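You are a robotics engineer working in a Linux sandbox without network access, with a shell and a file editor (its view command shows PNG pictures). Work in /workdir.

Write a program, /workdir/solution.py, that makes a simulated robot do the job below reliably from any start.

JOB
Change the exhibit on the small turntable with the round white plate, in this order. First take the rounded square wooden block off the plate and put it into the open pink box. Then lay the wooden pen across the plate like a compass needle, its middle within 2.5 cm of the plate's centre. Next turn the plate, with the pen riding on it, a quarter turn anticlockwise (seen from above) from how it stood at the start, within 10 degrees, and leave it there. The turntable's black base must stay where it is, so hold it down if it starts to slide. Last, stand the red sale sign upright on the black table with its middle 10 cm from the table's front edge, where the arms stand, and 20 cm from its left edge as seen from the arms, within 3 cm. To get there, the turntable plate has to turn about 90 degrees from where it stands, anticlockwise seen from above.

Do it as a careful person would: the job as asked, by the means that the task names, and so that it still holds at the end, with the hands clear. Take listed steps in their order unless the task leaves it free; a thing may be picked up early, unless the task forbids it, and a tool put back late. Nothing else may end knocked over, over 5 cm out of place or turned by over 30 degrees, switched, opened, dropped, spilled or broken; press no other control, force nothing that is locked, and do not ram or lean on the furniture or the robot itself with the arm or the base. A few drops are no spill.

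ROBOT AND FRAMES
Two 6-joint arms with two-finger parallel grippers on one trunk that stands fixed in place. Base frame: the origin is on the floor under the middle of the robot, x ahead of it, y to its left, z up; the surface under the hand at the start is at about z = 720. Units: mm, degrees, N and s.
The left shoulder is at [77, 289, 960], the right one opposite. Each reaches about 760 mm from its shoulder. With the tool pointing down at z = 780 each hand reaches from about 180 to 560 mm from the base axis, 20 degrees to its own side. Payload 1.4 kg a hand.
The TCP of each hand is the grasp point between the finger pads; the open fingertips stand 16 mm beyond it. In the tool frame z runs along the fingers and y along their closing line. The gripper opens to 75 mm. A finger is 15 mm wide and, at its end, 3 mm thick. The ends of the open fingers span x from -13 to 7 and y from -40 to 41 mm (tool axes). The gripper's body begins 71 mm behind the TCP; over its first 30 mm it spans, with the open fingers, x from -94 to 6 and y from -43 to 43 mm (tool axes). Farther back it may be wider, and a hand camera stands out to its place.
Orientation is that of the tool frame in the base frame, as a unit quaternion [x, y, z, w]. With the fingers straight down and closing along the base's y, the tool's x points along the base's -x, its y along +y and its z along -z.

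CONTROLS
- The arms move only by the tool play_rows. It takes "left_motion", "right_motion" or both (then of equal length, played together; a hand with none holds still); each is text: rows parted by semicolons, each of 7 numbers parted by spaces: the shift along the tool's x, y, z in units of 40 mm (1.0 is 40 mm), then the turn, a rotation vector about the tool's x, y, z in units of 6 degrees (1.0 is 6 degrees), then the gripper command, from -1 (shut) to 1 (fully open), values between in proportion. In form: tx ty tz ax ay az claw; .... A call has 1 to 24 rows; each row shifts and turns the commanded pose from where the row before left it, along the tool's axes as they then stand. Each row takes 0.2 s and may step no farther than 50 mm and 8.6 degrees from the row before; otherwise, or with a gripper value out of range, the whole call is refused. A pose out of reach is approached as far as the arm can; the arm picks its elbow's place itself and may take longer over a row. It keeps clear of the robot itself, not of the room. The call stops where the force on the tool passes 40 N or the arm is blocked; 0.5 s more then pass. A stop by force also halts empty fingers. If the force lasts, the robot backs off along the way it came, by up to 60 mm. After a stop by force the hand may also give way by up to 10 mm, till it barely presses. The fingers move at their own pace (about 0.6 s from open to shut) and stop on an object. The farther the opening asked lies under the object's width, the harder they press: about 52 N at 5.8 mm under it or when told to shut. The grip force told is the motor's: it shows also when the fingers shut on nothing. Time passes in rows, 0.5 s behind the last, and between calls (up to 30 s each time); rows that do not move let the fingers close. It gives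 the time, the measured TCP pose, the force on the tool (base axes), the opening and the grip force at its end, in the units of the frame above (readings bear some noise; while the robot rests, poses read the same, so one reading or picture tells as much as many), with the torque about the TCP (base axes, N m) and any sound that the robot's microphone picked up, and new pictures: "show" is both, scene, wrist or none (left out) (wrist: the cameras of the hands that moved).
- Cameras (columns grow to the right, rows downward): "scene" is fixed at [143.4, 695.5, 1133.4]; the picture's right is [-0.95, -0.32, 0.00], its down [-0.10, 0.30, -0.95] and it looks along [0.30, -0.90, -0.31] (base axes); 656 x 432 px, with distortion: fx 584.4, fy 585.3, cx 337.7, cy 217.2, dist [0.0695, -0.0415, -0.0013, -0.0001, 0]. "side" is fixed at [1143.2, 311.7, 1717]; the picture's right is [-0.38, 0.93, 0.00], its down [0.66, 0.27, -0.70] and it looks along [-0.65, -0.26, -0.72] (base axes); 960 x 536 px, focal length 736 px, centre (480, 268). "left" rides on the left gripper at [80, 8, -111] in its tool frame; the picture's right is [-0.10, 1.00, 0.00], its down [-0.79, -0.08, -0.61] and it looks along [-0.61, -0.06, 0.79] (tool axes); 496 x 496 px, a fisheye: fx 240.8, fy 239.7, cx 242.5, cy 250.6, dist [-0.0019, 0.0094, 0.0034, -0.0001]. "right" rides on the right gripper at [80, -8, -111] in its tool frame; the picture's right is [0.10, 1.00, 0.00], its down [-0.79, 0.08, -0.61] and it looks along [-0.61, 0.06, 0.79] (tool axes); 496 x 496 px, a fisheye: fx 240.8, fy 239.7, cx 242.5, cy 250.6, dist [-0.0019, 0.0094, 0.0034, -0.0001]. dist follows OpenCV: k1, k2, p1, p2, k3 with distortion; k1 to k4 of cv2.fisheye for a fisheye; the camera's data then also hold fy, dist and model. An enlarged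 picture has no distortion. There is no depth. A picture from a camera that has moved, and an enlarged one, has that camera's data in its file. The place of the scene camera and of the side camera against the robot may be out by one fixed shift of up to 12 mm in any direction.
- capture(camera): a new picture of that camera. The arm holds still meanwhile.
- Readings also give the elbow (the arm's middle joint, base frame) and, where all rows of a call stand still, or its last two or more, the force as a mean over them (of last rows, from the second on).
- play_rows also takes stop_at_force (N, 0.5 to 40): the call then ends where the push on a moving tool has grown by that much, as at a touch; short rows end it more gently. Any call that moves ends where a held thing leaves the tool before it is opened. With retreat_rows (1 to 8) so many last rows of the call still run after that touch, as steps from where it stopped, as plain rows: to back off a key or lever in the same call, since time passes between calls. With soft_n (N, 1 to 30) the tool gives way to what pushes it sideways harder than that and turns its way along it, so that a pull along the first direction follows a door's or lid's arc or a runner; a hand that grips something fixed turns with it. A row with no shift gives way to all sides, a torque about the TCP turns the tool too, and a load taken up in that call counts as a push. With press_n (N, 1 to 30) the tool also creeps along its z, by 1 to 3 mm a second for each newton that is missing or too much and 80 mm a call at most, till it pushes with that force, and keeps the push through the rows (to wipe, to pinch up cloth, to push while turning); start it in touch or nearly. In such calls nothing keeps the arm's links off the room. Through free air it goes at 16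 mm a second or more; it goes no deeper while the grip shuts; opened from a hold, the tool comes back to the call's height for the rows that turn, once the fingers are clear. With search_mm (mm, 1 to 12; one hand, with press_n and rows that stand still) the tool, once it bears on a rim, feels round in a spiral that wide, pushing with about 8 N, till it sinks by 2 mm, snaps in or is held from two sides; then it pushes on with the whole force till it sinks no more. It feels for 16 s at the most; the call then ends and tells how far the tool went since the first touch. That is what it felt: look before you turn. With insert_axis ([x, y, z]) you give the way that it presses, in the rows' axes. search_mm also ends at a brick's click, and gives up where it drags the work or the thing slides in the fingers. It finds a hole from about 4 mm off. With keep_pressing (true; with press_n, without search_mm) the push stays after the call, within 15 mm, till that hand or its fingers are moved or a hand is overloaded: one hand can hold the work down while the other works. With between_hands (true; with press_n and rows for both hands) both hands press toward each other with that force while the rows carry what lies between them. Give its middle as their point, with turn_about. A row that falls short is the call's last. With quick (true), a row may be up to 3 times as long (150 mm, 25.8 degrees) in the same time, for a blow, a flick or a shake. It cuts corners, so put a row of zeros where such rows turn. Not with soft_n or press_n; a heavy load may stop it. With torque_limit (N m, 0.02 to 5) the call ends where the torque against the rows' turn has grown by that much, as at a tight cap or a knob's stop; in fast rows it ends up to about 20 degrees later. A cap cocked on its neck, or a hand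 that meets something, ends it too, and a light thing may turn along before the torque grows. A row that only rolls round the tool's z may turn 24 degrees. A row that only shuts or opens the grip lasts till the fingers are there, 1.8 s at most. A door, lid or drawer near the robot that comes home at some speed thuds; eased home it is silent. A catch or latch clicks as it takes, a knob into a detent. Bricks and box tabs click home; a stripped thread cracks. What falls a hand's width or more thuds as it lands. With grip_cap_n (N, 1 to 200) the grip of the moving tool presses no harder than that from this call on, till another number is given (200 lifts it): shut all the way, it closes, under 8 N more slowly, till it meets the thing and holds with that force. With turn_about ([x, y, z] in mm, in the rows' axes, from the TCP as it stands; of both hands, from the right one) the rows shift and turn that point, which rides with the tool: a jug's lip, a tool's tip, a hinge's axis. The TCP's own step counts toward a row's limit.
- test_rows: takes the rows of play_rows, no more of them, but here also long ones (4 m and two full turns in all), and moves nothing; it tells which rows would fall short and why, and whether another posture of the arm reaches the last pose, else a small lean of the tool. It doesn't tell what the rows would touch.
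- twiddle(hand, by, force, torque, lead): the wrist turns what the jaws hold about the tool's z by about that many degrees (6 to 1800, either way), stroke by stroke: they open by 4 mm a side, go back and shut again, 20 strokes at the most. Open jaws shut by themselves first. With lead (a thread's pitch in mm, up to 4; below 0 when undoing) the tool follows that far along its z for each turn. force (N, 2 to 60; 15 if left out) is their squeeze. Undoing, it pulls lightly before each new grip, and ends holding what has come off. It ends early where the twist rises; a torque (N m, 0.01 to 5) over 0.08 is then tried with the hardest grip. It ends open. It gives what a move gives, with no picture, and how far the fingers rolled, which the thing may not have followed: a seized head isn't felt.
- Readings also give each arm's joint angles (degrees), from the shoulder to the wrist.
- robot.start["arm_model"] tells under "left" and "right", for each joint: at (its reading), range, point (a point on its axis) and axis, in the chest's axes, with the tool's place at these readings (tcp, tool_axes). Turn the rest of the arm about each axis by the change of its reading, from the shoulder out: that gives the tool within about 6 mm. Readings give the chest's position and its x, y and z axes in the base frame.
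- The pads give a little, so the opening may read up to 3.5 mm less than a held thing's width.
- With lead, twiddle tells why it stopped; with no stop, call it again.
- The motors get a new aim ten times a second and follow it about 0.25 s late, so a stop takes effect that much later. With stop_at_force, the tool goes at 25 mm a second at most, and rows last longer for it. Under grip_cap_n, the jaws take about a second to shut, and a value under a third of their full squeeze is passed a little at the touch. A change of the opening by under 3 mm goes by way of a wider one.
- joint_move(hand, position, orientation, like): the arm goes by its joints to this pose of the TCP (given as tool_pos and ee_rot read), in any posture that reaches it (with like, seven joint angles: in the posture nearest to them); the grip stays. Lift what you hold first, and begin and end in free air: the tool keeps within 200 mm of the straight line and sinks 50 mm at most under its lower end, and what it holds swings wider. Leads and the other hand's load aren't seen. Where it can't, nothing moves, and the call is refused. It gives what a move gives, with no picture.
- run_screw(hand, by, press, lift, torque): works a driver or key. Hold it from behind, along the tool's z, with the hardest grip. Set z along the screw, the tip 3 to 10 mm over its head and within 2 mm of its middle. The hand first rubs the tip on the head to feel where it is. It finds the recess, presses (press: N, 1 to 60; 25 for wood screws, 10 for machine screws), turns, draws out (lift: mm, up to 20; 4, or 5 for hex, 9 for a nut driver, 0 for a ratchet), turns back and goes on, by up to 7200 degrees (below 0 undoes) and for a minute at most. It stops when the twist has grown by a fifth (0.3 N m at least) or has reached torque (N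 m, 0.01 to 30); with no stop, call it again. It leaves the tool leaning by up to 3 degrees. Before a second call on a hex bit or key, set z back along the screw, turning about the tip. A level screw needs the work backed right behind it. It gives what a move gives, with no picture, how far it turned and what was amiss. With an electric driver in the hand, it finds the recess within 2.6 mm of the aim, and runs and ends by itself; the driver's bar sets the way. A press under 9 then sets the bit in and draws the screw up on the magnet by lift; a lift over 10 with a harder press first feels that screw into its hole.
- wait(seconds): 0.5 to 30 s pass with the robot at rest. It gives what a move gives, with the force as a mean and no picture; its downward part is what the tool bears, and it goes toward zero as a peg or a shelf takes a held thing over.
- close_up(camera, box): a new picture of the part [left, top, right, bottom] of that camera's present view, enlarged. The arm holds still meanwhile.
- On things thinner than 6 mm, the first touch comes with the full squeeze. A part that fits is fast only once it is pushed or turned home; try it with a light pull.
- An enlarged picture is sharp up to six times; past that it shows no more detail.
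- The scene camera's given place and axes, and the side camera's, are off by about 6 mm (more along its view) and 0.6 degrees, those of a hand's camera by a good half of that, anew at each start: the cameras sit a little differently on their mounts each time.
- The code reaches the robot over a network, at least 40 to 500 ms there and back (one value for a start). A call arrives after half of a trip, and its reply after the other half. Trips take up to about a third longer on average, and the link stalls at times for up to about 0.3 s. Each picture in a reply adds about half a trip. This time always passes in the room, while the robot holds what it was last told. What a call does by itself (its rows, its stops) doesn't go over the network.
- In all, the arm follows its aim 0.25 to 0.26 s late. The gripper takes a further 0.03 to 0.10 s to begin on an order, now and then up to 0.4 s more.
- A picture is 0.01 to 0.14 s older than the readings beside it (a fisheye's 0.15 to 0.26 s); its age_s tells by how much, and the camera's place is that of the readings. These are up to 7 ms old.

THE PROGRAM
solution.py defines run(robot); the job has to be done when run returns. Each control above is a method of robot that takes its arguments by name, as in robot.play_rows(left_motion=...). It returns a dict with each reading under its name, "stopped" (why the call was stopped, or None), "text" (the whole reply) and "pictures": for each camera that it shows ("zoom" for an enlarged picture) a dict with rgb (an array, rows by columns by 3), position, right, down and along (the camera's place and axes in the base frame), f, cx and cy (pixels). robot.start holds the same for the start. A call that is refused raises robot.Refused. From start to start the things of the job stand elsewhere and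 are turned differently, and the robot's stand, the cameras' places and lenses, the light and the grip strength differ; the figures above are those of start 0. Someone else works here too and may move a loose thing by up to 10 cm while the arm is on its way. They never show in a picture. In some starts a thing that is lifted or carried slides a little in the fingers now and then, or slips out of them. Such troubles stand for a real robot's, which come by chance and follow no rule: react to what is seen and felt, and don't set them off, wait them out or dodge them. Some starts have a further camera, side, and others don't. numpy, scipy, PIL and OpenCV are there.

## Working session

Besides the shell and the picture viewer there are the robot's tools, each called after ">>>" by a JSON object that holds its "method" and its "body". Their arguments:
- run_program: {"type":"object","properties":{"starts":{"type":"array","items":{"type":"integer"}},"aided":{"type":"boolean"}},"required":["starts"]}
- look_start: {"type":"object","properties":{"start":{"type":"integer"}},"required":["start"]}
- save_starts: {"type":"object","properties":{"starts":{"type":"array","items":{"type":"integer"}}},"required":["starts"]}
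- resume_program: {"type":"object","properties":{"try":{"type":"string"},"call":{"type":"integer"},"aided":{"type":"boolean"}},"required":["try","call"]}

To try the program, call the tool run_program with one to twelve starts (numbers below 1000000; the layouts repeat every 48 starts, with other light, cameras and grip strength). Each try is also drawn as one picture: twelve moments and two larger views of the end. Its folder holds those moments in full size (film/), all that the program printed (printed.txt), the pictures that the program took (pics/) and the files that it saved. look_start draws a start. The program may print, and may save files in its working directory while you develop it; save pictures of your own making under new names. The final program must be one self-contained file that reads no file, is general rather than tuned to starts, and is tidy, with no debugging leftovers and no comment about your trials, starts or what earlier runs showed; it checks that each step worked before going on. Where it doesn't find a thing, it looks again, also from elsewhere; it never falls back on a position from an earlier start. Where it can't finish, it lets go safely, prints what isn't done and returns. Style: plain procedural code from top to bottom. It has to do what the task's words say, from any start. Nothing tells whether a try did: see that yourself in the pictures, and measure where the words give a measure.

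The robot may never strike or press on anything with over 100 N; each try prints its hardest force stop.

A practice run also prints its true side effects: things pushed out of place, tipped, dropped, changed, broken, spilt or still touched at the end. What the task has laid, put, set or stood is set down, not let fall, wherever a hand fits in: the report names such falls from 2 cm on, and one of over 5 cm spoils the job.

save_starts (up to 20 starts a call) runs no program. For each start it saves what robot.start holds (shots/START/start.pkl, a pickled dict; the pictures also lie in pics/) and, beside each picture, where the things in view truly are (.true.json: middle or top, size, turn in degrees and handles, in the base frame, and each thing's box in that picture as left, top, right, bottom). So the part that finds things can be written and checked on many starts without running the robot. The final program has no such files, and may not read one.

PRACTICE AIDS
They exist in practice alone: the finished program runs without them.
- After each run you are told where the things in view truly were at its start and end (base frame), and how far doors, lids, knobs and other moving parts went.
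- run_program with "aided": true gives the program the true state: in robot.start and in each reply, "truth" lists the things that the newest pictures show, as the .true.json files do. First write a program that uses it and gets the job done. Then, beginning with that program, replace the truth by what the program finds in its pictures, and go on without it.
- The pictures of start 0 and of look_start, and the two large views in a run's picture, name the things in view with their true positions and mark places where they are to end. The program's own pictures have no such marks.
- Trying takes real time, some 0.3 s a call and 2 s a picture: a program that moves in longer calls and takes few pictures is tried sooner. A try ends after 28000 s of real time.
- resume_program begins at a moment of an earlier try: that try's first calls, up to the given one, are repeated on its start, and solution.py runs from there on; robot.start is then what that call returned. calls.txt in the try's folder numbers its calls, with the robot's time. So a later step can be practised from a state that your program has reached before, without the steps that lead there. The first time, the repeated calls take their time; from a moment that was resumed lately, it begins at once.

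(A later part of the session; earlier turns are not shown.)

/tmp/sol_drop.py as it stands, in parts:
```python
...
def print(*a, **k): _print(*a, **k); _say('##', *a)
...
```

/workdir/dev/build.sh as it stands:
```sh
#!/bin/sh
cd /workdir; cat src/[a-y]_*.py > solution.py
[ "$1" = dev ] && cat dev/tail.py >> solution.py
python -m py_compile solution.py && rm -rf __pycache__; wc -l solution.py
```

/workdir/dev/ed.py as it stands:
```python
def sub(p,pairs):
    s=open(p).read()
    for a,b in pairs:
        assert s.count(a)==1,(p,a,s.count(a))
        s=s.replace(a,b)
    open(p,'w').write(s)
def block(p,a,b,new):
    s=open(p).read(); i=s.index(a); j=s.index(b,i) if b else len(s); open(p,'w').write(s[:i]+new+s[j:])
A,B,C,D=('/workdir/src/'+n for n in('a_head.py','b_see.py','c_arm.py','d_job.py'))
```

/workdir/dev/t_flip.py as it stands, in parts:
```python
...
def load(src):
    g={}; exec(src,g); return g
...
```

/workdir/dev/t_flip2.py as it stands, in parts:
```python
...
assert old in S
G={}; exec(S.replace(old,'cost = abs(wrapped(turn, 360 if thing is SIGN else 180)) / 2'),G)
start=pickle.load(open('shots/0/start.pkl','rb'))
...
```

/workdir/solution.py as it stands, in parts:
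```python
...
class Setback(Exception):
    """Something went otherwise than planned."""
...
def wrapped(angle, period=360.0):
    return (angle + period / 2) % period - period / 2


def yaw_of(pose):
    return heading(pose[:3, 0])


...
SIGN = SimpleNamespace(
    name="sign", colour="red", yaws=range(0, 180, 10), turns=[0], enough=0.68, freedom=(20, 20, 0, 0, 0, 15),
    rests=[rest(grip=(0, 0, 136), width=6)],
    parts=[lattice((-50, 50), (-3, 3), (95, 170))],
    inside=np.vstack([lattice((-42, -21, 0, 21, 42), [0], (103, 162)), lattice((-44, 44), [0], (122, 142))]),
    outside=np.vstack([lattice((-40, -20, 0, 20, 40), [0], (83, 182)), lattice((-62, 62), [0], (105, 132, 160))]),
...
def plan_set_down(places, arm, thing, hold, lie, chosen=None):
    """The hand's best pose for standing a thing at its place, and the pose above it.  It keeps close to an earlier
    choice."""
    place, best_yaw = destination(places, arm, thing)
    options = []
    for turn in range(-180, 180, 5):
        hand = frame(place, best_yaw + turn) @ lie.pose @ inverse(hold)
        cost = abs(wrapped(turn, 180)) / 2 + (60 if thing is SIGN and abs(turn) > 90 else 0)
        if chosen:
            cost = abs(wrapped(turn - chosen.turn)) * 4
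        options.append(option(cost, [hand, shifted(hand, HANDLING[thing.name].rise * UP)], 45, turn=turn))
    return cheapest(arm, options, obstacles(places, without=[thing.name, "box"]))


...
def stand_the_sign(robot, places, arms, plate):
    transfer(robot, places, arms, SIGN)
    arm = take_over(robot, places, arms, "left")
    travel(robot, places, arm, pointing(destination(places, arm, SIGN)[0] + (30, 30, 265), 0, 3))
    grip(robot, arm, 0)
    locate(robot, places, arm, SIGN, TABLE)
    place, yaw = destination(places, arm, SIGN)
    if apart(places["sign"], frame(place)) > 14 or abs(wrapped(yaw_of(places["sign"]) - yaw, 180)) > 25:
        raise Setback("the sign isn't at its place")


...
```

```bash
cd /workdir && python - <<'E'
exec(open('dev/ed.py').read())
sub(D,[('cost = abs(wrapped(turn, 180)) / 2 + (60 if thing is SIGN and abs(turn) > 90 else 0)','cost = abs(wrapped(turn, 360 if thing is SIGN else 180)) / 2'),
       ('abs(wrapped(yaw_of(places["sign"]) - yaw, 180)) > 25:\n        raise Setback("the sign isn\'t at its place")','abs(wrapped(yaw_of(places["sign"]) - yaw)) > 30:\n        raise Setback("the sign isn\'t at its place, facing the front")')])
E
diff -r src dev/src_v8; dev/build.sh dev; cat >> solution.py <<'E'

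_dest, _sd, _F = destination, set_down, {}
def destination(places, arm, thing):
    p, y = _dest(places, arm, thing)
    return (p, y + 180) if thing is SIGN and 'done' not in _F else (p, y)
def set_down(robot, places, arm, hand):
    s = arm.load is SIGN
    _sd(robot, places, arm, hand)
    if s: _F['done'] = 1
def _skip(*a, **k): pass
turn_the_plate = check_the_exhibit = box_the_block = lay_the_pen = _skip
E
python -m py_compile solution.py; rm -rf __pycache__; tail -40 dev/tail.py | head -40
```

```text
diff -r src/d_job.py dev/src_v8/d_job.py
108c108
<         cost = abs(wrapped(turn, 360 if thing is SIGN else 180)) / 2
---
>         cost = abs(wrapped(turn, 180)) / 2 + (60 if thing is SIGN and abs(turn) > 90 else 0)
546,547c546,547
<     if apart(places["sign"], frame(place)) > 14 or abs(wrapped(yaw_of(places["sign"]) - yaw)) > 30:
<         raise Setback("the sign isn't at its place, facing the front")
---
>     if apart(places["sign"], frame(place)) > 14 or abs(wrapped(yaw_of(places["sign"]) - yaw, 180)) > 25:
>         raise Setback("the sign isn't at its place")
1427 solution.py
def fit(*a, **k):
    f = _fit(*a, **k); _FITS.append(f.quality); return f
def lettering_turn(a, b):
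    t = _lt(a, b); _say('    print', t)
    if t is None: _print('no print match')
    return t
def spot(view, places, thing):
    _FITS.clear(); ok = _spot(view, places, thing); view.quality = max(_FITS + [0]); t = _TRUE.get('now', {}).get(thing.name)
    o = '    %s %s' % (thing.name, 'q%.2f' % getattr(view, 'quality', 0))
    if ok: o += ' at %s yaw %.0f tilt %.0f' % (places[thing.name][:3, 3], yaw_of(places[thing.name]), tilt_of(places[thing.name]))
    else: o += ' NOT FOUND'
    if t: o += '  TRUE %s yaw %s tilt %s %s' % (t['centre'], t.get('yaw'), t.get('tilt'), t.get('now', ''))
    _say(o); return ok
def find_in_hand(view, arm):
    old = hand_of(arm) @ arm.hold; _FITS.clear(); r = _fih(view, arm); view.quality = (_FITS[0], max(_FITS[1:])); new = hand_of(arm) @ arm.hold; t = _TRUE.get('now', {}).get(arm.load.name)
    _say('    held q%.2f/%.2f' % view.quality, new[:3, 3], 'yaw %.0f tilt %.0f' % (yaw_of(new), tilt_of(new)), 'change', untwist(inverse(old) @ new), 'TRUE', t and (t['centre'], t.get('yaw'), t.get('tilt')))
    return r
def look(robot, places, arm, *a, **k):
    _say(_TRUE.get('n', 0) + 1, 'LOOK', _stack()); v = _look(robot, places, arm, *a, **k); _say('    level', v.level); return v
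def move(robot, arm, goals, *a, **k):
    n = _TRUE.get('n', 0)
    try: _move(robot, arm, goals, *a, **k)
    finally:
        H = hand_of(arm); g = goals[-1]; e = np.r_[H[:3, 3] - g[:3, 3], untwist(H @ inverse(g))[3:]]
        _say('%d-%d' % (n + 1, _TRUE.get('n', 0)), arm.name[0], _stack(), len(goals), g[:3, 3].round().astype(int), 'y%.0f p%.0f' % (heading(np.cross(g[:3, 1], UP)), np.degrees(np.arccos(np.clip(-g[2, 2], -1, 1)))), 'err', e[:3], '%.1f' % np.linalg.norm(e[3:]), 'gap', arm.gap, 'F', np.round(_LOG[-1][2][arm.name + '_wrist_force']).astype(int))
_faw, _study, _pr = fit_any_way, study, plan_righting
def fit_any_way(views, thing, middles):
    f = _faw(views, thing, middles); t = _TRUE.get('now', {}).get(thing.name); c = carried(f.pose, (0, 0, 20))
    _TRUE['k'] = _TRUE.get('k', 0) + 1; _pk.dump((views, middles, thing.name, t), open('study%d.pkl' % _TRUE['k'], 'wb'))
    print('study q%.2f' % f.quality, c.round(), 'y%.0f t%.0f' % (yaw_of(f.pose), tilt_of(f.pose)), 'TRUE', t and (t['centre'], t['yaw'], t['tilt'])); return f
def plan_righting(places, arm, thing):
    p = _pr(places, arm, thing)
    if p: print('  plan cost %.0f width %d grasp lean %.0f, release tilt %.0f lean %.0f' % (p.cost, p.width, 180 - tilt_of(places[thing.name] @ inverse(p.grasp)), tilt_of(p.end @ p.grasp), 180 - tilt_of(p.end)))
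    return p
def run(robot):
    t0 = _time.process_time()
    try: _run(_Rec(robot))
    except Exception: _print(_tb.format_exc()[-1200:])
    _print('calls', len(_LOG), 'pictures', sum(c[0] != 'play_rows' for c in _LOG), 'cpu %.0f' % (_time.process_time() - t0))
    _pk.dump((robot.start, _LOG), open('log.pkl', 'wb')); open('trace.txt', 'w').write('\n'.join(_TXT) + '\n')
```

>>> {"method": "run_program", "body": {"starts": [210,216,226,227,236,211], "aided": true}}

```text
start 210: the program ran to its end; ended at 69 s after 45 calls; force stops 0; side effects: none; picture: runs/042_start210/film.png
truly, at the start (base frame, mm): wooden soap bar middle [430.0, -110.0, 782.0], turned -90.0 degrees; gift box top [332.0, -276.0, 724.0], turned -171.0 degrees; wooden pen middle [483.0, 169.0, 741.0], turned 0.0 degrees; show turntable top top [430.0, -100.0, 762.0], turned -90.0 degrees; turntable plate middle [430.0, -100.0, 758.0], turned to 0.0 degrees (shut 0.0, open 360.0); sale sign middle [638.0, 51.0, 805.0], turned -90.0 degrees; display table front strip top [355.0, -350.0, 720.0], turned -90.0 degrees; show turntable middle [411.0, -100.0, 736.0], turned -90.0 degrees; turntable key middle [318.0, -100.0, 745.0], slid to -0.0 (shut 0.0, open 3.0); gift box middle [332.0, -276.0, 746.0], turned -171.0 degrees; near case latch middle [683.0, -374.0, 888.0], turned to 176.0 degrees (shut 0.0, open 176.0)
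truly, at the end (base frame, mm): wooden soap bar middle [430.0, -110.0, 782.0], turned -90.0 degrees; gift box top [332.0, -276.0, 724.0], turned -171.0 degrees; wooden pen middle [483.0, 169.0, 741.0], turned 0.0 degrees; show turntable top top [430.0, -100.0, 762.0], turned -90.0 degrees; turntable plate middle [430.0, -100.0, 758.0], turned to 0.0 degrees (shut 0.0, open 360.0); sale sign middle [315.0, 118.0, 805.0], turned -64.0 degrees; display table front strip top [355.0, -350.0, 720.0], turned -90.0 degrees; show turntable middle [411.0, -100.0, 736.0], turned -90.0 degrees; gift box middle [332.0, -276.0, 746.0], turned -171.0 degrees; turntable key middle [318.0, -100.0, 745.0], slid to -0.0 (shut 0.0, open 3.0); near case latch middle [683.0, -374.0, 888.0], turned to 176.0 degrees (shut 0.0, open 176.0)
truly, parts that move: turntable plate turns from 0 (shut) to 360 (open) degrees: 0 at the start, 0 to 0 on the way, 0 at the end; turntable key slides from 0 (shut) to 3 (open) mm: -0 at the start, -0 to -0 on the way, -0 at the end; near case latch turns from 0 (shut) to 176 (open) degrees: 176 at the start, 176 to 176 on the way, 176 at the end
done
calls 45 pictures 13 cpu 12

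start 216: the program ran to its end; ended at 123 s after 78 calls; force stops 0; side effects: none; picture: runs/042_start216/film.png
truly, at the start (base frame, mm): wooden soap bar middle [480.0, -60.0, 782.0], turned -90.0 degrees; gift box top [469.0, -330.0, 724.0], turned -95.0 degrees; wooden pen middle [501.0, 107.0, 741.0], turned 0.0 degrees; show turntable top top [480.0, -50.0, 762.0], turned -90.0 degrees; turntable plate middle [480.0, -50.0, 758.0], turned to 0.0 degrees (shut 0.0, open 360.0); sale sign middle [714.0, 182.0, 805.0], turned -90.0 degrees; display table front strip top [405.0, -300.0, 720.0], turned -90.0 degrees; show turntable middle [461.0, -50.0, 736.0], turned -90.0 degrees; turntable key middle [368.0, -50.0, 745.0], slid to -0.0 (shut 0.0, open 3.0); gift box middle [469.0, -330.0, 746.0], turned -95.0 degrees
truly, at the end (base frame, mm): wooden soap bar middle [480.0, -60.0, 782.0], turned -90.0 degrees; gift box top [469.0, -330.0, 724.0], turned -95.0 degrees; wooden pen middle [501.0, 107.0, 741.0], turned 0.0 degrees; show turntable top top [480.0, -50.0, 762.0], turned -90.0 degrees; turntable plate middle [480.0, -50.0, 758.0], turned to 0.0 degrees (shut 0.0, open 360.0); sale sign middle [353.0, 169.0, 805.0], turned -101.0 degrees; display table front strip top [405.0, -300.0, 720.0], turned -90.0 degrees; show turntable middle [461.0, -50.0, 736.0], turned -90.0 degrees; gift box middle [469.0, -330.0, 746.0], turned -95.0 degrees; turntable key middle [368.0, -50.0, 745.0], slid to -0.0 (shut 0.0, open 3.0); near case latch middle [733.0, -324.0, 888.0], turned to 176.0 degrees (shut 0.0, open 176.0)
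truly, parts that move: turntable plate turns from 0 (shut) to 360 (open) degrees: 0 at the start, 0 to 0 on the way, 0 at the end; turntable key slides from 0 (shut) to 3 (open) mm: -0 at the start, -0 to -0 on the way, -0 at the end; near case latch turns from 0 (shut) to 176 (open) degrees: 176 at the start, 176 to 176 on the way, 176 at the end
setback: the sign isn't at its place, facing the front
done
calls 78 pictures 19 cpu 16

start 226: the program ran to its end; ended at 129 s after 80 calls; force stops 0; side effects: none; picture: runs/042_start226/film.png
truly, at the start (base frame, mm): wooden soap bar middle [480.0, -110.0, 782.0], turned -90.0 degrees; gift box top [425.0, -416.0, 724.0], turned -5.0 degrees; wooden pen middle [420.0, 29.0, 741.0], turned 0.0 degrees; show turntable top top [480.0, -100.0, 762.0], turned -90.0 degrees; turntable plate middle [480.0, -100.0, 758.0], turned to 0.0 degrees (shut 0.0, open 360.0); sale sign middle [661.0, 101.0, 805.0], turned -90.0 degrees; display table front strip top [405.0, -350.0, 720.0], turned -90.0 degrees; show turntable middle [461.0, -100.0, 736.0], turned -90.0 degrees; turntable key middle [368.0, -100.0, 745.0], slid to -0.0 (shut 0.0, open 3.0); gift box middle [425.0, -416.0, 746.0], turned -5.0 degrees; near case latch middle [733.0, -374.0, 888.0], turned to 176.0 degrees (shut 0.0, open 176.0)
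truly, at the end (base frame, mm): wooden soap bar middle [480.0, -110.0, 782.0], turned -90.0 degrees; gift box top [425.0, -416.0, 724.0], turned -5.0 degrees; wooden pen middle [420.0, 29.0, 741.0], turned 0.0 degrees; show turntable top top [480.0, -100.0, 762.0], turned -90.0 degrees; turntable plate middle [480.0, -100.0, 758.0], turned to 0.0 degrees (shut 0.0, open 360.0); sale sign middle [361.0, 124.0, 805.0], turned -90.0 degrees; display table front strip top [405.0, -350.0, 720.0], turned -90.0 degrees; show turntable middle [461.0, -100.0, 736.0], turned -90.0 degrees; gift box middle [425.0, -416.0, 746.0], turned -5.0 degrees; turntable key middle [368.0, -100.0, 745.0], slid to -0.0 (shut 0.0, open 3.0); near case latch middle [733.0, -374.0, 888.0], turned to 176.0 degrees (shut 0.0, open 176.0)
truly, parts that move: turntable plate turns from 0 (shut) to 360 (open) degrees: 0 at the start, 0 to 0 on the way, 0 at the end; turntable key slides from 0 (shut) to 3 (open) mm: -0 at the start, -0 to -0 on the way, -0 at the end; near case latch turns from 0 (shut) to 176 (open) degrees: 176 at the start, 176 to 176 on the way, 176 at the end
setback: the sign isn't at its place, facing the front
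done
calls 80 pictures 18 cpu 18

start 227: the program ran to its end; ended at 318 s after 174 calls; force stops 0; side effects: none; picture: runs/042_start227/film.png
truly, at the start (base frame, mm): wooden soap bar middle [430.0, -60.0, 782.0], turned -90.0 degrees; gift box top [386.0, -402.0, 724.0], turned 98.0 degrees; wooden pen middle [320.0, 173.0, 741.0], turned 0.0 degrees; show turntable top top [430.0, -50.0, 762.0], turned -90.0 degrees; turntable plate middle [430.0, -50.0, 758.0], turned to 0.0 degrees (shut 0.0, open 360.0); sale sign middle [674.0, -43.0, 805.0], turned -90.0 degrees; display table front strip top [355.0, -300.0, 720.0], turned -90.0 degrees; show turntable middle [411.0, -50.0, 736.0], turned -90.0 degrees; turntable key middle [318.0, -50.0, 745.0], slid to -0.0 (shut 0.0, open 3.0); gift box middle [386.0, -402.0, 746.0], turned 98.0 degrees; near case latch middle [683.0, -324.0, 888.0], turned to 176.0 degrees (shut 0.0, open 176.0)
truly, at the end (base frame, mm): wooden soap bar middle [430.0, -60.0, 782.0], turned -90.0 degrees; gift box top [386.0, -402.0, 724.0], turned 98.0 degrees; wooden pen middle [320.0, 173.0, 741.0], turned 0.0 degrees; show turntable top top [430.0, -50.0, 762.0], turned -90.0 degrees; turntable plate middle [430.0, -50.0, 758.0], turned to 0.0 degrees (shut 0.0, open 360.0); sale sign middle [663.0, -55.0, 805.0], turned -57.0 degrees; display table front strip top [355.0, -300.0, 720.0], turned -90.0 degrees; show turntable middle [411.0, -50.0, 736.0], turned -90.0 degrees; gift box middle [386.0, -402.0, 746.0], turned 98.0 degrees; turntable key middle [318.0, -50.0, 745.0], slid to -0.0 (shut 0.0, open 3.0); near case latch middle [683.0, -324.0, 888.0], turned to 176.0 degrees (shut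 0.0, open 176.0); near stay arm middle [538.0, -694.0, 982.0], turned to -0.0 degrees (shut -4.0, open 175.0)
truly, parts that move: turntable plate turns from 0 (shut) to 360 (open) degrees: 0 at the start, 0 to 0 on the way, 0 at the end; turntable key slides from 0 (shut) to 3 (open) mm: -0 at the start, -0 to -0 on the way, -0 at the end; near case latch turns from 0 (shut) to 176 (open) degrees: 176 at the start, 176 to 176 on the way, 176 at the end; near stay arm turns from -4 (shut) to 175 (open) degrees: -0 at the start, -0 to -0 on the way, -0 at the end
setback: the left arm has no clear way
setback: the left arm has no clear way
setback: the left arm has no clear way
setback: the left arm has no clear way
setback: the left arm has no clear way
setback: the left arm has no clear way
not done: stand the sign,  skip
calls 174 pictures 39 cpu 88

start 236: the program ran to its end; ended at 471 s after 258 calls; force stops 0; side effects: sale card tipped; picture: runs/042_start236/film.png
truly, at the start (base frame, mm): wooden soap bar middle [480.0, -10.0, 782.0], turned -90.0 degrees; gift box top [526.0, -183.0, 724.0], turned -6.0 degrees; wooden pen middle [446.0, 205.0, 741.0], turned 0.0 degrees; show turntable top top [480.0, 0.0, 762.0], turned -90.0 degrees; turntable plate middle [480.0, 0.0, 758.0], turned to 0.0 degrees (shut 0.0, open 360.0); sale sign middle [738.0, 226.0, 805.0], turned -90.0 degrees; display table front strip top [405.0, -250.0, 720.0], turned -90.0 degrees; show turntable middle [461.0, 0.0, 736.0], turned -90.0 degrees; turntable key middle [368.0, 0.0, 745.0], slid to -0.0 (shut 0.0, open 3.0); gift box middle [526.0, -183.0, 746.0], turned -6.0 degrees; near case latch middle [733.0, -274.0, 888.0], turned to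 176.0 degrees (shut 0.0, open 176.0)
truly, at the end (base frame, mm): wooden soap bar middle [480.0, -10.0, 782.0], turned -90.0 degrees; gift box top [526.0, -183.0, 724.0], turned -6.0 degrees; wooden pen middle [454.0, 162.0, 728.0], turned 6.0 degrees; show turntable top top [480.0, 0.0, 762.0], turned -90.0 degrees; turntable plate middle [480.0, 0.0, 758.0], turned to 0.0 degrees (shut 0.0, open 360.0); sale sign middle [379.0, 301.0, 769.0], turned 93.0 degrees; display table front strip top [405.0, -250.0, 720.0], turned -90.0 degrees; show turntable middle [461.0, 0.0, 736.0], turned -90.0 degrees; gift box middle [526.0, -183.0, 746.0], turned -6.0 degrees; turntable key middle [368.0, 0.0, 745.0], slid to -0.0 (shut 0.0, open 3.0); near case latch middle [733.0, -274.0, 888.0], turned to 176.0 degrees (shut 0.0, open 176.0); near stay arm middle [588.0, -644.0, 982.0], turned to -0.0 degrees (shut -4.0, open 175.0)
truly, parts that move: turntable plate turns from 0 (shut) to 360 (open) degrees: 0 at the start, 0 to 0 on the way, 0 at the end; turntable key slides from 0 (shut) to 3 (open) mm: -0 at the start, -0 to -0 on the way, -0 at the end; near case latch turns from 0 (shut) to 176 (open) degrees: 176 at the start, 176 to 176 on the way, 176 at the end; near stay arm turns from -4 (shut) to 175 (open) degrees: -0 at the start, -0 to -0 on the way, -0 at the end
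setback: the sign isn't at its place, facing the front
setback: no view shows the sign and the table where needed
setback: no view shows the sign where needed
setback: no view shows the sign where needed
setback: no view shows the sign where needed
setback: no view shows the sign where needed
not done: stand the sign,  skip
calls 258 pictures 111 cpu 77

start 211: the program ran to its end; ended at 138 s after 80 calls; force stops 0; side effects: none; picture: runs/042_start211/film.png
truly, at the start (base frame, mm): wooden soap bar middle [430.0, -10.0, 782.0], turned -90.0 degrees; gift box top [439.0, -303.0, 724.0], turned -92.0 degrees; wooden pen middle [412.0, 140.0, 741.0], turned 0.0 degrees; show turntable top top [430.0, 0.0, 762.0], turned -90.0 degrees; turntable plate middle [430.0, 0.0, 758.0], turned to 0.0 degrees (shut 0.0, open 360.0); sale sign middle [569.0, 215.0, 805.0], turned -90.0 degrees; display table front strip top [355.0, -250.0, 720.0], turned -90.0 degrees; show turntable middle [411.0, 0.0, 736.0], turned -90.0 degrees; turntable key middle [318.0, 0.0, 745.0], slid to -0.0 (shut 0.0, open 3.0); near stay arm middle [538.0, -644.0, 982.0], turned to -0.0 degrees (shut -4.0, open 175.0); gift box middle [439.0, -303.0, 746.0], turned -92.0 degrees; wooden perfume bottle middle [656.0, -604.0, 928.0], turned 92.0 degrees; near stay link middle [541.0, -766.0, 1077.0], turned to -0.0 degrees (shut 0.0, open 178.0)
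truly, at the end (base frame, mm): wooden soap bar middle [430.0, -10.0, 782.0], turned -90.0 degrees; gift box top [439.0, -303.0, 724.0], turned -92.0 degrees; wooden pen middle [412.0, 140.0, 741.0], turned 0.0 degrees; show turntable top top [430.0, 0.0, 762.0], turned -90.0 degrees; turntable plate middle [430.0, 0.0, 758.0], turned to 0.0 degrees (shut 0.0, open 360.0); sale sign middle [315.0, 222.0, 805.0], turned -94.0 degrees; display table front strip top [355.0, -250.0, 720.0], turned -90.0 degrees; show turntable middle [411.0, 0.0, 736.0], turned -90.0 degrees; gift box middle [439.0, -303.0, 746.0], turned -92.0 degrees; near case latch middle [683.0, -274.0, 888.0], turned to 176.0 degrees (shut 0.0, open 176.0); turntable key middle [318.0, 0.0, 745.0], slid to -0.0 (shut 0.0, open 3.0); near stay arm middle [538.0, -644.0, 982.0], turned to -0.0 degrees (shut -4.0, open 175.0); wooden perfume bottle middle [656.0, -604.0, 928.0], turned 92.0 degrees
truly, parts that move: turntable plate turns from 0 (shut) to 360 (open) degrees: 0 at the start, 0 to 0 on the way, 0 at the end; turntable key slides from 0 (shut) to 3 (open) mm: -0 at the start, -0 to -0 on the way, -0 at the end; near stay arm turns from -4 (shut) to 175 (open) degrees: -0 at the start, -0 to -0 on the way, -0 at the end; near stay link turns from 0 (shut) to 178 (open) degrees: -0 at the start, -0 to -0 on the way, -0 at the end; near case latch turns from 0 (shut) to 176 (open) degrees: 176 at the start, 176 to 176 on the way, 176 at the end
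setback: the sign isn't at its place, facing the front
done
calls 80 pictures 18 cpu 18
```

```bash
cd /workdir && grep -v -E "^    (plate|level)" runs/042_start236/trace.txt | sed -n 8,100p | cut -c1-210
```

```text
    pen q0.97 at [445.2 217.1 720. ] yaw 6 tilt 0  TRUE [446.0, 205.0, 741.0] yaw 0.0 tilt 0 
    sign q0.00 NOT FOUND  TRUE [738.0, 226.0, 805.0] yaw -90.0 tilt 0 
6-6 l survey>travel>move 1 [380 150 990] y0 p50 err [ 0.3 -3.2  2.4] 0.6 gap 75.0 F [ 2 -1  1]
7 LOOK survey
    sign q0.98 at [736.4 253.4 720. ] yaw 92 tilt 0  TRUE [738.0, 226.0, 805.0] yaw -90.0 tilt 0 
8-9 l survey>read_plate>travel>move 1 [490  13 894] y-34 p25 err [ 1.9  0.7 -0.2] 0.3 gap 75.0 F [-5  3  0]
10 LOOK survey>read_plate
    block q0.68 at [483.9  -6.  762. ] yaw 93 tilt 0  TRUE [480.0, -10.0, 782.0] yaw -90.0 tilt 0 
    block q0.88 at [485.2  -7.4 762. ] yaw 95 tilt 0  TRUE [480.0, -10.0, 782.0] yaw -90.0 tilt 0 
12 LOOK stand_the_sign>transfer>find>locate
    sign q0.98 at [718.9 254.3 720. ] yaw 96 tilt 0  TRUE [738.0, 226.0, 805.0] yaw -90.0 tilt 0 
13-13 l stand_the_sign>transfer>pick_up>advance>move 7 [588 106 899] y6 p53 err [-0.8  0.6 -1.4] 0.5 gap 75.0 F [-1  1  1]
14 LOOK stand_the_sign>transfer>pick_up
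    sign q0.97 at [737.1 241.6 720. ] yaw 96 tilt 0  TRUE [738.0, 226.0, 805.0] yaw -90.0 tilt 0 
15-15 l stand_the_sign>transfer>pick_up>advance>move 6 [688 171 899] y41 p80 err [ 1.1 -0.   0.7] 0.6 gap 75.0 F [-6  2  0]
16 LOOK stand_the_sign>transfer>pick_up
    sign q0.93 at [751.  234.5 720. ] yaw 92 tilt 0  TRUE [738.0, 226.0, 805.0] yaw -90.0 tilt 0 
17-17 l stand_the_sign>transfer>pick_up>move 2 [712 179 871] y37 p85 err [-0.1  1.2 -1.4] 0.6 gap 75.0 F [-5  2  2]
18-18 l stand_the_sign>transfer>pick_up>move 1 [756 212 856] y37 p85 err [-0.5 -0.9  3. ] 0.5 gap 75.0 F [-9  2  2]
19-19 l stand_the_sign>transfer>pick_up>move 1 [743 228 856] y37 p85 err [ 2.4 -2.1  0.6] 1.0 gap 6.2 F [ 2 -1  0]
21-22 l stand_the_sign>transfer>pick_up>move 1 [745 226 879] y37 p85 err [-0.9  0.9 -6.5] 1.7 gap 5.6 F [ 2  0 -5]
23 LOOK stand_the_sign>transfer>carry
    held q0.10/0.09 [763.7 250.2 735.3] yaw 37 tilt 2 change [-0. -0.  0.  0. -0.  0.] TRUE ([752.0, 239.0, 820.0], -144.0, 2)
24-25 l stand_the_sign>transfer>carry>advance>move 8 [625 229 902] y9 p84 err [-0.7 -0.4  1.8] 0.3 gap 5.6 F [-1 -1 -5]
26 LOOK stand_the_sign>transfer>carry
    held q0.25/0.25 [652.1 238.2 767. ] yaw 9 tilt 1 change [ 0. -0.  0. -0.  0.  0.] TRUE ([641.0, 232.0, 856.0], -172.0, 2)
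27-28 l stand_the_sign>transfer>carry>advance>move 7 [528 319 896] y-13 p85 err [ 0.7 -0.5  0.5] 0.4 gap 5.6 F [-1 -2 -5]
29 LOOK stand_the_sign>transfer>carry
    held q0.00/0.00 [559.2 316.2 759.4] yaw -13 tilt 1 change [-0.  0.  0.  0. -0.  0.] TRUE ([549.0, 312.0, 850.0], 166.0, 4)
30-31 l stand_the_sign>transfer>carry>advance>move 8 [398 285 885] y-43 p85 err [ 0.3 -0.1 -2.4] 1.9 gap 5.6 F [ 3  0 -4]
32 LOOK stand_the_sign>transfer>carry
    held q0.00/0.05 [418.6 266.6 745. ] yaw -43 tilt 2 change [-0.  0.  0.  0.  0.  0.] TRUE ([416.0, 266.0, 833.0], 136.0, 4)
33-34 l stand_the_sign>transfer>carry>advance>move 5 [327 233 879] y-60 p85 err [0.5 4.2 0.1] 1.0 gap 5.6 F [ 0  1 -1]
35 LOOK stand_the_sign>transfer>carry
    held q0.42/0.41 [346.7 214.5 741.9] yaw -60 tilt 1 change [ 0. -0.  0.  0.  0.  0.] TRUE ([343.0, 214.0, 828.0], 120.0, 7)
36-37 l stand_the_sign>transfer>set_down>set_down>move 1 [327 233 871] y-60 p85 err [-0.2  0.1  1. ] 1.6 gap 5.6 F [1 3 0]
38-38 l stand_the_sign>transfer>set_down>set_down>lower>move 1 [327 233 867] y-60 p85 err [-0.2  0.1  4.9] 1.5 gap 5.6 F [ 0  3 -2]
39-39 l stand_the_sign>transfer>set_down>set_down>lower>move 1 [327 233 867] y-60 p85 err [-0.7  0.1  4.6] 1.7 gap 5.6 F [-2 10 12]
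42-42 l stand_the_sign>transfer>set_down>set_down>move 1 [327 234 882] y-60 p84 err [4.6 2.5 9. ] 2.7 gap 74.8 F [-1  1  3]
43-43 l stand_the_sign>transfer>set_down>set_down>move 1 [327 246 962] y-60 p85 err [-0.8  0.9 -0. ] 0.5 gap 74.8 F [ 1 -2 -4]
44-44 l stand_the_sign>travel>move 1 [375 238 985] y0 p3 err [ 0.2  0.1 -2.1] 0.2 gap 74.8 F [-3  1 -1]
46 LOOK stand_the_sign>locate
    sign q0.70 at [338.6 235.  720. ] yaw 131 tilt 0  TRUE [346.0, 223.0, 813.0] yaw 124.0 tilt 17 
    table q0.98 at [244.2 416.5 720. ] yaw 5 tilt 0
## setback: the sign isn't at its place, facing the front
47-47 l clear_hands>park>travel>move 1 [320 310 980] y0 p15 err [ 0.7 -0.7  0.4] 0.6 gap 0.0 F [4 0 2]
48 LOOK stand_the_sign>transfer>find>locate
    sign q0.74 at [352.1 232.5 720. ] yaw 133 tilt 0  TRUE [346.0, 223.0, 813.0] yaw 124.0 tilt 17 
50-50 l stand_the_sign>transfer>pick_up>advance>move 7 [275 191 958] y-47 p15 err [-0.2 -0.4 -0.7] 0.1 gap 75.0 F [0 0 2]
51 LOOK stand_the_sign>transfer>pick_up
    sign q0.64 NOT FOUND  TRUE [346.0, 223.0, 813.0] yaw 124.0 tilt 17 
52 LOOK stand_the_sign>transfer>pick_up>locate
    sign q0.63 NOT FOUND  TRUE [346.0, 223.0, 813.0] yaw 124.0 tilt 17 
53-53 l stand_the_sign>transfer>pick_up>locate>travel>move 1 [335 220 980] y0 p3 err [-1.3  0.2 -0.5] 0.4 gap 75.0 F [-3  1 -1]
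54 LOOK stand_the_sign>transfer>pick_up>locate
    sign q0.65 NOT FOUND  TRUE [346.0, 223.0, 813.0] yaw 124.0 tilt 17 
55-55 l stand_the_sign>transfer>pick_up>locate>travel>move 1 [380 150 990] y0 p50 err [0.3 1.3 0.5] 0.6 gap 75.0 F [ 3 -2  2]
56 LOOK stand_the_sign>transfer>pick_up>locate
    sign q0.42 NOT FOUND  TRUE [346.0, 223.0, 813.0] yaw 124.0 tilt 17 
57-57 l stand_the_sign>transfer>pick_up>locate>travel>move 1 [340  90 985] y-20 p8 err [-0.4 -0.7 -0.5] 0.4 gap 75.0 F [-6  5 -5]
58 LOOK stand_the_sign>transfer>pick_up>locate
    sign q0.62 NOT FOUND  TRUE [346.0, 223.0, 813.0] yaw 124.0 tilt 17 
59-59 l stand_the_sign>transfer>pick_up>locate>travel>move 1 [420 230 985] y-25 p30 err [ 0.9 -0.9 -1. ] 0.3 gap 75.0 F [ 2 -1  1]
60 LOOK stand_the_sign>transfer>pick_up>locate
    sign q0.83 at [335.7 228.5 720. ] yaw 128 tilt 0  TRUE [346.0, 223.0, 813.0] yaw 124.0 tilt 17 
61-61 l stand_the_sign>transfer>pick_up>advance>move 5 [390 298 958] y-52 p15 err [0.4 0.6 1.1] 0.3 gap 75.0 F [-5 -1 -1]
62 LOOK stand_the_sign>transfer>pick_up
    sign q0.67 NOT FOUND  TRUE [346.0, 223.0, 813.0] yaw 124.0 tilt 17 
63 LOOK stand_the_sign>transfer>pick_up>locate
    sign q0.67 NOT FOUND  TRUE [346.0, 223.0, 813.0] yaw 124.0 tilt 17 
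64-64 l stand_the_sign>transfer>pick_up>locate>travel>move 1 [335 220 980] y0 p3 err [-0.2 -0.3  0.2] 0.2 gap 75.0 F [-4  2 -2]
65 LOOK stand_the_sign>transfer>pick_up>locate
    sign q0.65 NOT FOUND  TRUE [346.0, 223.0, 813.0] yaw 124.0 tilt 17 
66-66 l stand_the_sign>transfer>pick_up>locate>travel>move 1 [380 150 990] y0 p50 err [0.6 1.8 1. ] 0.5 gap 75.0 F [ 2 -1  2]
67 LOOK stand_the_sign>transfer>pick_up>locate
    sign q0.43 NOT FOUND  TRUE [346.0, 223.0, 813.0] yaw 124.0 tilt 17 
68-68 l stand_the_sign>transfer>pick_up>locate>travel>move 1 [340  90 985] y-20 p8 err [-0.8 -0.1 -0.3] 0.4 gap 75.0 F [-2  3 -1]
69 LOOK stand_the_sign>transfer>pick_up>locate
    sign q0.62 NOT FOUND  TRUE [346.0, 223.0, 813.0] yaw 124.0 tilt 17 
70-70 l stand_the_sign>transfer>pick_up>locate>travel>move 1 [420 230 985] y-25 p30 err [-0.1  0.4 -1. ] 0.4 gap 75.0 F [4 0 1]
71 LOOK stand_the_sign>transfer>pick_up>locate
    sign q0.82 at [339.3 230.1 720. ] yaw 127 tilt 0  TRUE [346.0, 223.0, 813.0] yaw 124.0 tilt 17 
72-72 l stand_the_sign>transfer>pick_up>advance>move 7 [284 211 970] y-53 p21 err [ 1.3 -0.5 -1.1] 0.3 gap 75.0 F [1 0 0]
73 LOOK stand_the_sign>transfer>pick_up
    sign q0.69 at [340.6 238.3 720. ] yaw 133 tilt 0  TRUE [346.0, 223.0, 813.0] yaw 124.0 tilt 17 
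74-75 l stand_the_sign>transfer>pick_up>advance>move 7 [357 320 959] y-39 p21 err [-0.2 -0.1 -1.1] 0.3 gap 75.0 F [-4  0 -2]
76 LOOK stand_the_sign>transfer>pick_up
    sign q0.77 at [347.2 222.6 720. ] yaw 126 tilt 0  TRUE [346.0, 223.0, 813.0] yaw 124.0 tilt 17 
77-78 l stand_the_sign>transfer>pick_up>advance>move 8 [243 220 939] y-54 p45 err [-0.2  0.   0.3] 0.1 gap 75.0 F [0 0 0]
79 LOOK stand_the_sign>transfer>pick_up
    sign q0.74 at [317.9 256.9 720. ] yaw 132 tilt 0  TRUE [346.0, 223.0, 813.0] yaw 124.0 tilt 17 
80-80 l stand_the_sign>transfer>pick_up>advance>move 2 [211 231 951] y-53 p30 err [ 0.9  0.2 -1.1] 0.2 gap 75.0 F [ 1 -2 -2]
81 LOOK stand_the_sign>transfer>pick_up
```

```bash
cd /workdir && grep -v -E "^    (plate|level)" runs/042_start227/trace.txt | sed -n 12,50p | cut -c1-210
```

```text
    sign q0.98 at [688.  -42.1 720. ] yaw 91 tilt 0  TRUE [674.0, -43.0, 805.0] yaw -90.0 tilt 0 
8-8 l survey>read_plate>travel>move 1 [444 -52 894] y-43 p25 err [ 0.9 -0.3  0.2] 0.2 gap 74.9 F [-4  5 -1]
9 LOOK survey>read_plate
    block q0.86 at [428.  -79.2 762. ] yaw 90 tilt 0  TRUE [430.0, -60.0, 782.0] yaw -90.0 tilt 0 
    block q0.91 at [429.1 -80.7 762. ] yaw 92 tilt 0  TRUE [430.0, -60.0, 782.0] yaw -90.0 tilt 0 
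11 LOOK stand_the_sign>transfer>find>locate
    sign q0.98 at [671.2 -48.9 720. ] yaw 92 tilt 0  TRUE [674.0, -43.0, 805.0] yaw -90.0 tilt 0 
12-13 l stand_the_sign>transfer>pick_up>advance>move 7 [569  -3 904] y-53 p55 err [-2.1 -0.7 -1.7] 0.3 gap 74.9 F [-4  2 -1]
14 LOOK stand_the_sign>transfer>pick_up
    sign q0.97 at [673.8 -54.  720. ] yaw 91 tilt 0  TRUE [674.0, -43.0, 805.0] yaw -90.0 tilt 0 
15-16 l stand_the_sign>transfer>pick_up>advance>move 5 [642  23 905] y-59 p75 err [-0.4 -0.4 -1.7] 0.1 gap 74.9 F [ 2 -2  1]
17 LOOK stand_the_sign>transfer>pick_up
    sign q0.98 at [667.9 -50.5 720. ] yaw 91 tilt 0  TRUE [674.0, -43.0, 805.0] yaw -90.0 tilt 0 
18-19 l stand_the_sign>transfer>pick_up>move 2 [647   8 885] y-59 p70 err [-0.4  0.1 -1.3] 0.4 gap 74.9 F [0 0 1]
20-20 l stand_the_sign>transfer>pick_up>move 1 [674 -36 856] y-59 p70 err [0.4 0.3 1.6] 0.3 gap 74.9 F [-9  4  0]
21-21 l stand_the_sign>transfer>pick_up>move 1 [663 -42 856] y-59 p70 err [ 2.6  1.5 -0.7] 0.5 gap 6.1 F [ 8 -3 -2]
23-24 l stand_the_sign>transfer>pick_up>move 1 [665 -41 877] y-59 p70 err [-0.5  1.9 -1.3] 0.7 gap 5.7 F [10 -5 -4]
25 LOOK stand_the_sign>transfer>carry
    held q0.32/0.61 [668.  -54.  742.7] yaw 120 tilt 1 change [ 0.6  1.   2.1 -0.  -0.  -0.4] TRUE ([675.0, -48.0, 824.0], -60.0, 1)
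## setback: the left arm has no clear way
26-26 l clear_hands>let_go>lower>move 1 [665 -39 871] y-59 p69 err [ 0.4 -1.6  3.5] 0.7 gap 5.7 F [-1  1  0]
27-27 l clear_hands>let_go>lower>move 1 [665 -39 870] y-59 p69 err [-0.8  0.2 -2.9] 0.4 gap 5.7 F [-12   4  -1]
28-28 l clear_hands>let_go>lower>move 1 [665 -39 862] y-59 p69 err [ 0.3 -0.1  0.6] 0.3 gap 5.7 F [ 1 -1  0]
29-29 l clear_hands>let_go>lower>move 1 [665 -39 857] y-59 p69 err [-0.2 -0.7 -1.2] 0.4 gap 5.7 F [1 0 1]
30-30 l clear_hands>let_go>lower>move 1 [665 -39 851] y-59 p69 err [0.2 0.4 3.6] 0.5 gap 5.7 F [-8  3  1]
31-31 l clear_hands>let_go>lower>move 1 [665 -39 850] y-59 p69 err [ 1.4 -1.4  4.9] 0.7 gap 5.7 F [-8  4  2]
34-34 l clear_hands>let_go>move 1 [663 -34 933] y-59 p71 err [-0.1 -0.9 10.8] 1.4 gap 74.9 F [-8  3 -4]
35-35 l clear_hands>park>travel>move 1 [320 310 980] y0 p15 err [ 0.3 -0.5  1.5] 0.4 gap 74.9 F [ 3 -1  2]
36 LOOK stand_the_sign>transfer>find>locate
    sign q0.00 NOT FOUND  TRUE [678.0, -48.0, 805.0] yaw -60.0 tilt 0 
37-37 l stand_the_sign>transfer>find>locate>travel>move 1 [335 220 980] y0 p3 err [ 1.5  2.4 -1.5] 0.2 gap 74.9 F [-2  2 -2]
38 LOOK stand_the_sign>transfer>find>locate
    sign q0.00 NOT FOUND  TRUE [678.0, -48.0, 805.0] yaw -60.0 tilt 0 
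39-39 l stand_the_sign>transfer>find>locate>travel>move 1 [380 150 990] y0 p50 err [-4.6 -1.4  1.5] 0.3 gap 74.9 F [ 3 -1  1]
40 LOOK stand_the_sign>transfer>find>locate
    sign q0.98 at [689.8 -48.  720. ] yaw 123 tilt 0  TRUE [678.0, -48.0, 805.0] yaw -60.0 tilt 0 
41-42 l stand_the_sign>transfer>pick_up>advance>move 7 [475  62 948] y-28 p62 err [ 1.2 -0.7  2.2] 0.8 gap 74.9 F [ 4 -3 -1]
43 LOOK stand_the_sign>transfer>pick_up
    sign q0.96 at [685.2 -55.9 720. ] yaw 122 tilt 0  TRUE [678.0, -48.0, 805.0] yaw -60.0 tilt 0 
```

View /workdir/runs/042_start236/film.png

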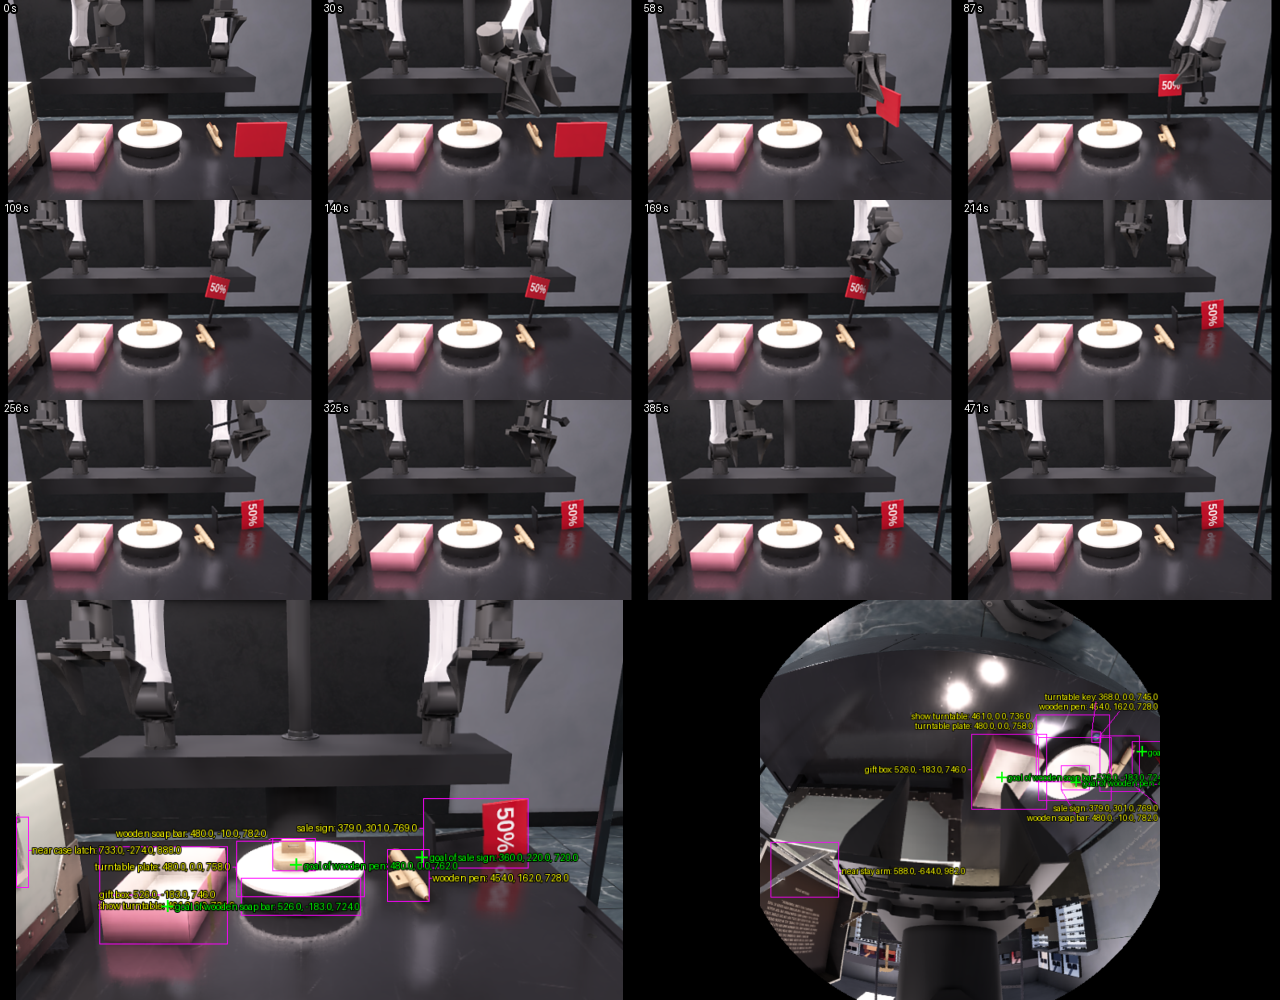

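```bash
cd /workdir && dev/build.sh && cat > dev/t_carry.py <<'E'
import json,glob,sys,pickle
from multiprocessing import Pool
G={}; exec(open('solution.py').read(),G)
import numpy as np
def one(a):
    s,k=a; d={}
    for f in glob.glob('shots/%d/pics/*.true.json'%s):
        t=json.load(open(f)); t=t if isinstance(t,list) else t.get('things',t)
        d.update({o['name']:o for o in t if isinstance(o,dict)})
    def c(n):
        o=d[n]; kk=[k for k in ('centre','middle','top') if k in o][0]; return np.array(o[kk],float), o.get('yaw',o.get('turn',0))
    start=pickle.load(open('shots/%d/start.pkl'%s,'rb')); out=[]
    fr=G['frame']; p=c('turntable plate')[0]; rng=np.random.default_rng(s*100+k); j=rng.normal(0,9 if k else 0,(4,2))
    places={'plate':fr((*p[:2],762)),'table':fr((p[0]-220+j[0,0],p[1]+420+j[0,1],720),rng.normal(0,2.5)),'box':fr((*(c('gift box')[0][:2]+j[1]),720),c('gift box')[1]),
      'pen':fr((*p[:2],762),45),'sign':fr((*(c('sale sign')[0][:2]+j[3]),720),90+rng.normal(0,3))}
    arm=G['new_arm']('left',start); SG=G['SIGN']; arm.level=np.zeros(3); arm.tool=G['plate_viewpoint'](places,arm)
    for rep in range(3):
        arm.load=arm.hold=None; arm.gap=arm.opening=75
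        pl=G['plan_grasp'](places,arm,SG)
        if not pl: return a,out+['no grasp']
        try: G['route'](places,arm,arm.tool,pl.hover)
        except G['Setback']: return a,out+['no route to hover']
        arm.load,arm.hold=SG,G['hold_in'](pl.end,G['shifted'](places.pop('sign'),pl.shove)); arm.tool=G['shifted'](pl.end,22*G['UP']); arm.gap=5.6; arm.opening=0
        plan=None
        for leg in range(14):
            plan=G['plan_set_down'](places,arm,SG,arm.hold,SG.rests[0],plan)
            if not plan: return a,out+['no delivery']
            hand,hover=plan.hands
            if G['distance_between'](hover,arm.tool)<=25: break
            try: way=G['along'](arm.tool,G['route'](places,arm,arm.tool,hover))
            except G['Setback']: return a,out+['no route leg %d turn %d'%(leg,plan.turn)]
            gone=np.cumsum([np.linalg.norm(x[:3,3]-y[:3,3]) for x,y in zip([arm.tool]+way,way)])
            arm.tool=(way if gone[-1]<1.25*130 else way[:np.searchsorted(gone,130)+1])[-1]
        else: return a,out+['legs']
        out.append((round(pl.cost),plan.turn,leg)); places['sign']=hand@arm.hold; arm.tool=G['PARKED']['left']
        if abs(plan.turn)<=30: break
    return a,out
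if __name__=='__main__':
    n=0
    with Pool(4) as P:
        for a,o in P.imap(one,[(s,k) for s in range(48) for k in range(int(sys.argv[1]))]):
            n+=1
            if len(o)>1 or isinstance(o[0],str) or o[0][2]>7: print(a,o,flush=True)
    print(n,'cases')
E
time timeout 560 python dev/t_carry.py 6
```

```text
1363 solution.py
(11, 3) [(180, -155, 3), (23, -15, 1)]
(14, 1) [(177, -160, 3), (23, -10, 1)]
(14, 5) [(183, -160, 3), (26, -20, 1)]
(24, 0) [(134, -50, 3), (21, -10, 1)]
(24, 2) [(138, -55, 3), (21, -10, 1)]
(24, 3) [(132, -55, 3), (23, -15, 1)]
(24, 4) [(141, -150, 3), (21, -10, 1)]
(24, 5) [(131, -45, 3), (21, -10, 1)]
(25, 2) [(158, -145, 3), (26, -20, 1)]
(44, 0) [(152, -45, 3), (17, 0, 1)]
(44, 2) [(132, -45, 3), (16, 0, 1)]
(44, 4) [(175, -50, 3), (18, 0, 1)]
(44, 5) [(136, -145, 3), (16, 0, 1)]
288 cases
real	4m39.143s
user	9m10.766s
sys	0m0.695s
```

```bash
cd /workdir && cp -r src dev/src_v9 && dev/build.sh && cp solution.py dev/final_v4.py && awk 'length>120' solution.py | wc -l && md5sum solution.py
```

```text
1363 solution.py
0
dfb6374b91d26b87d75984ef9768b952  solution.py
```

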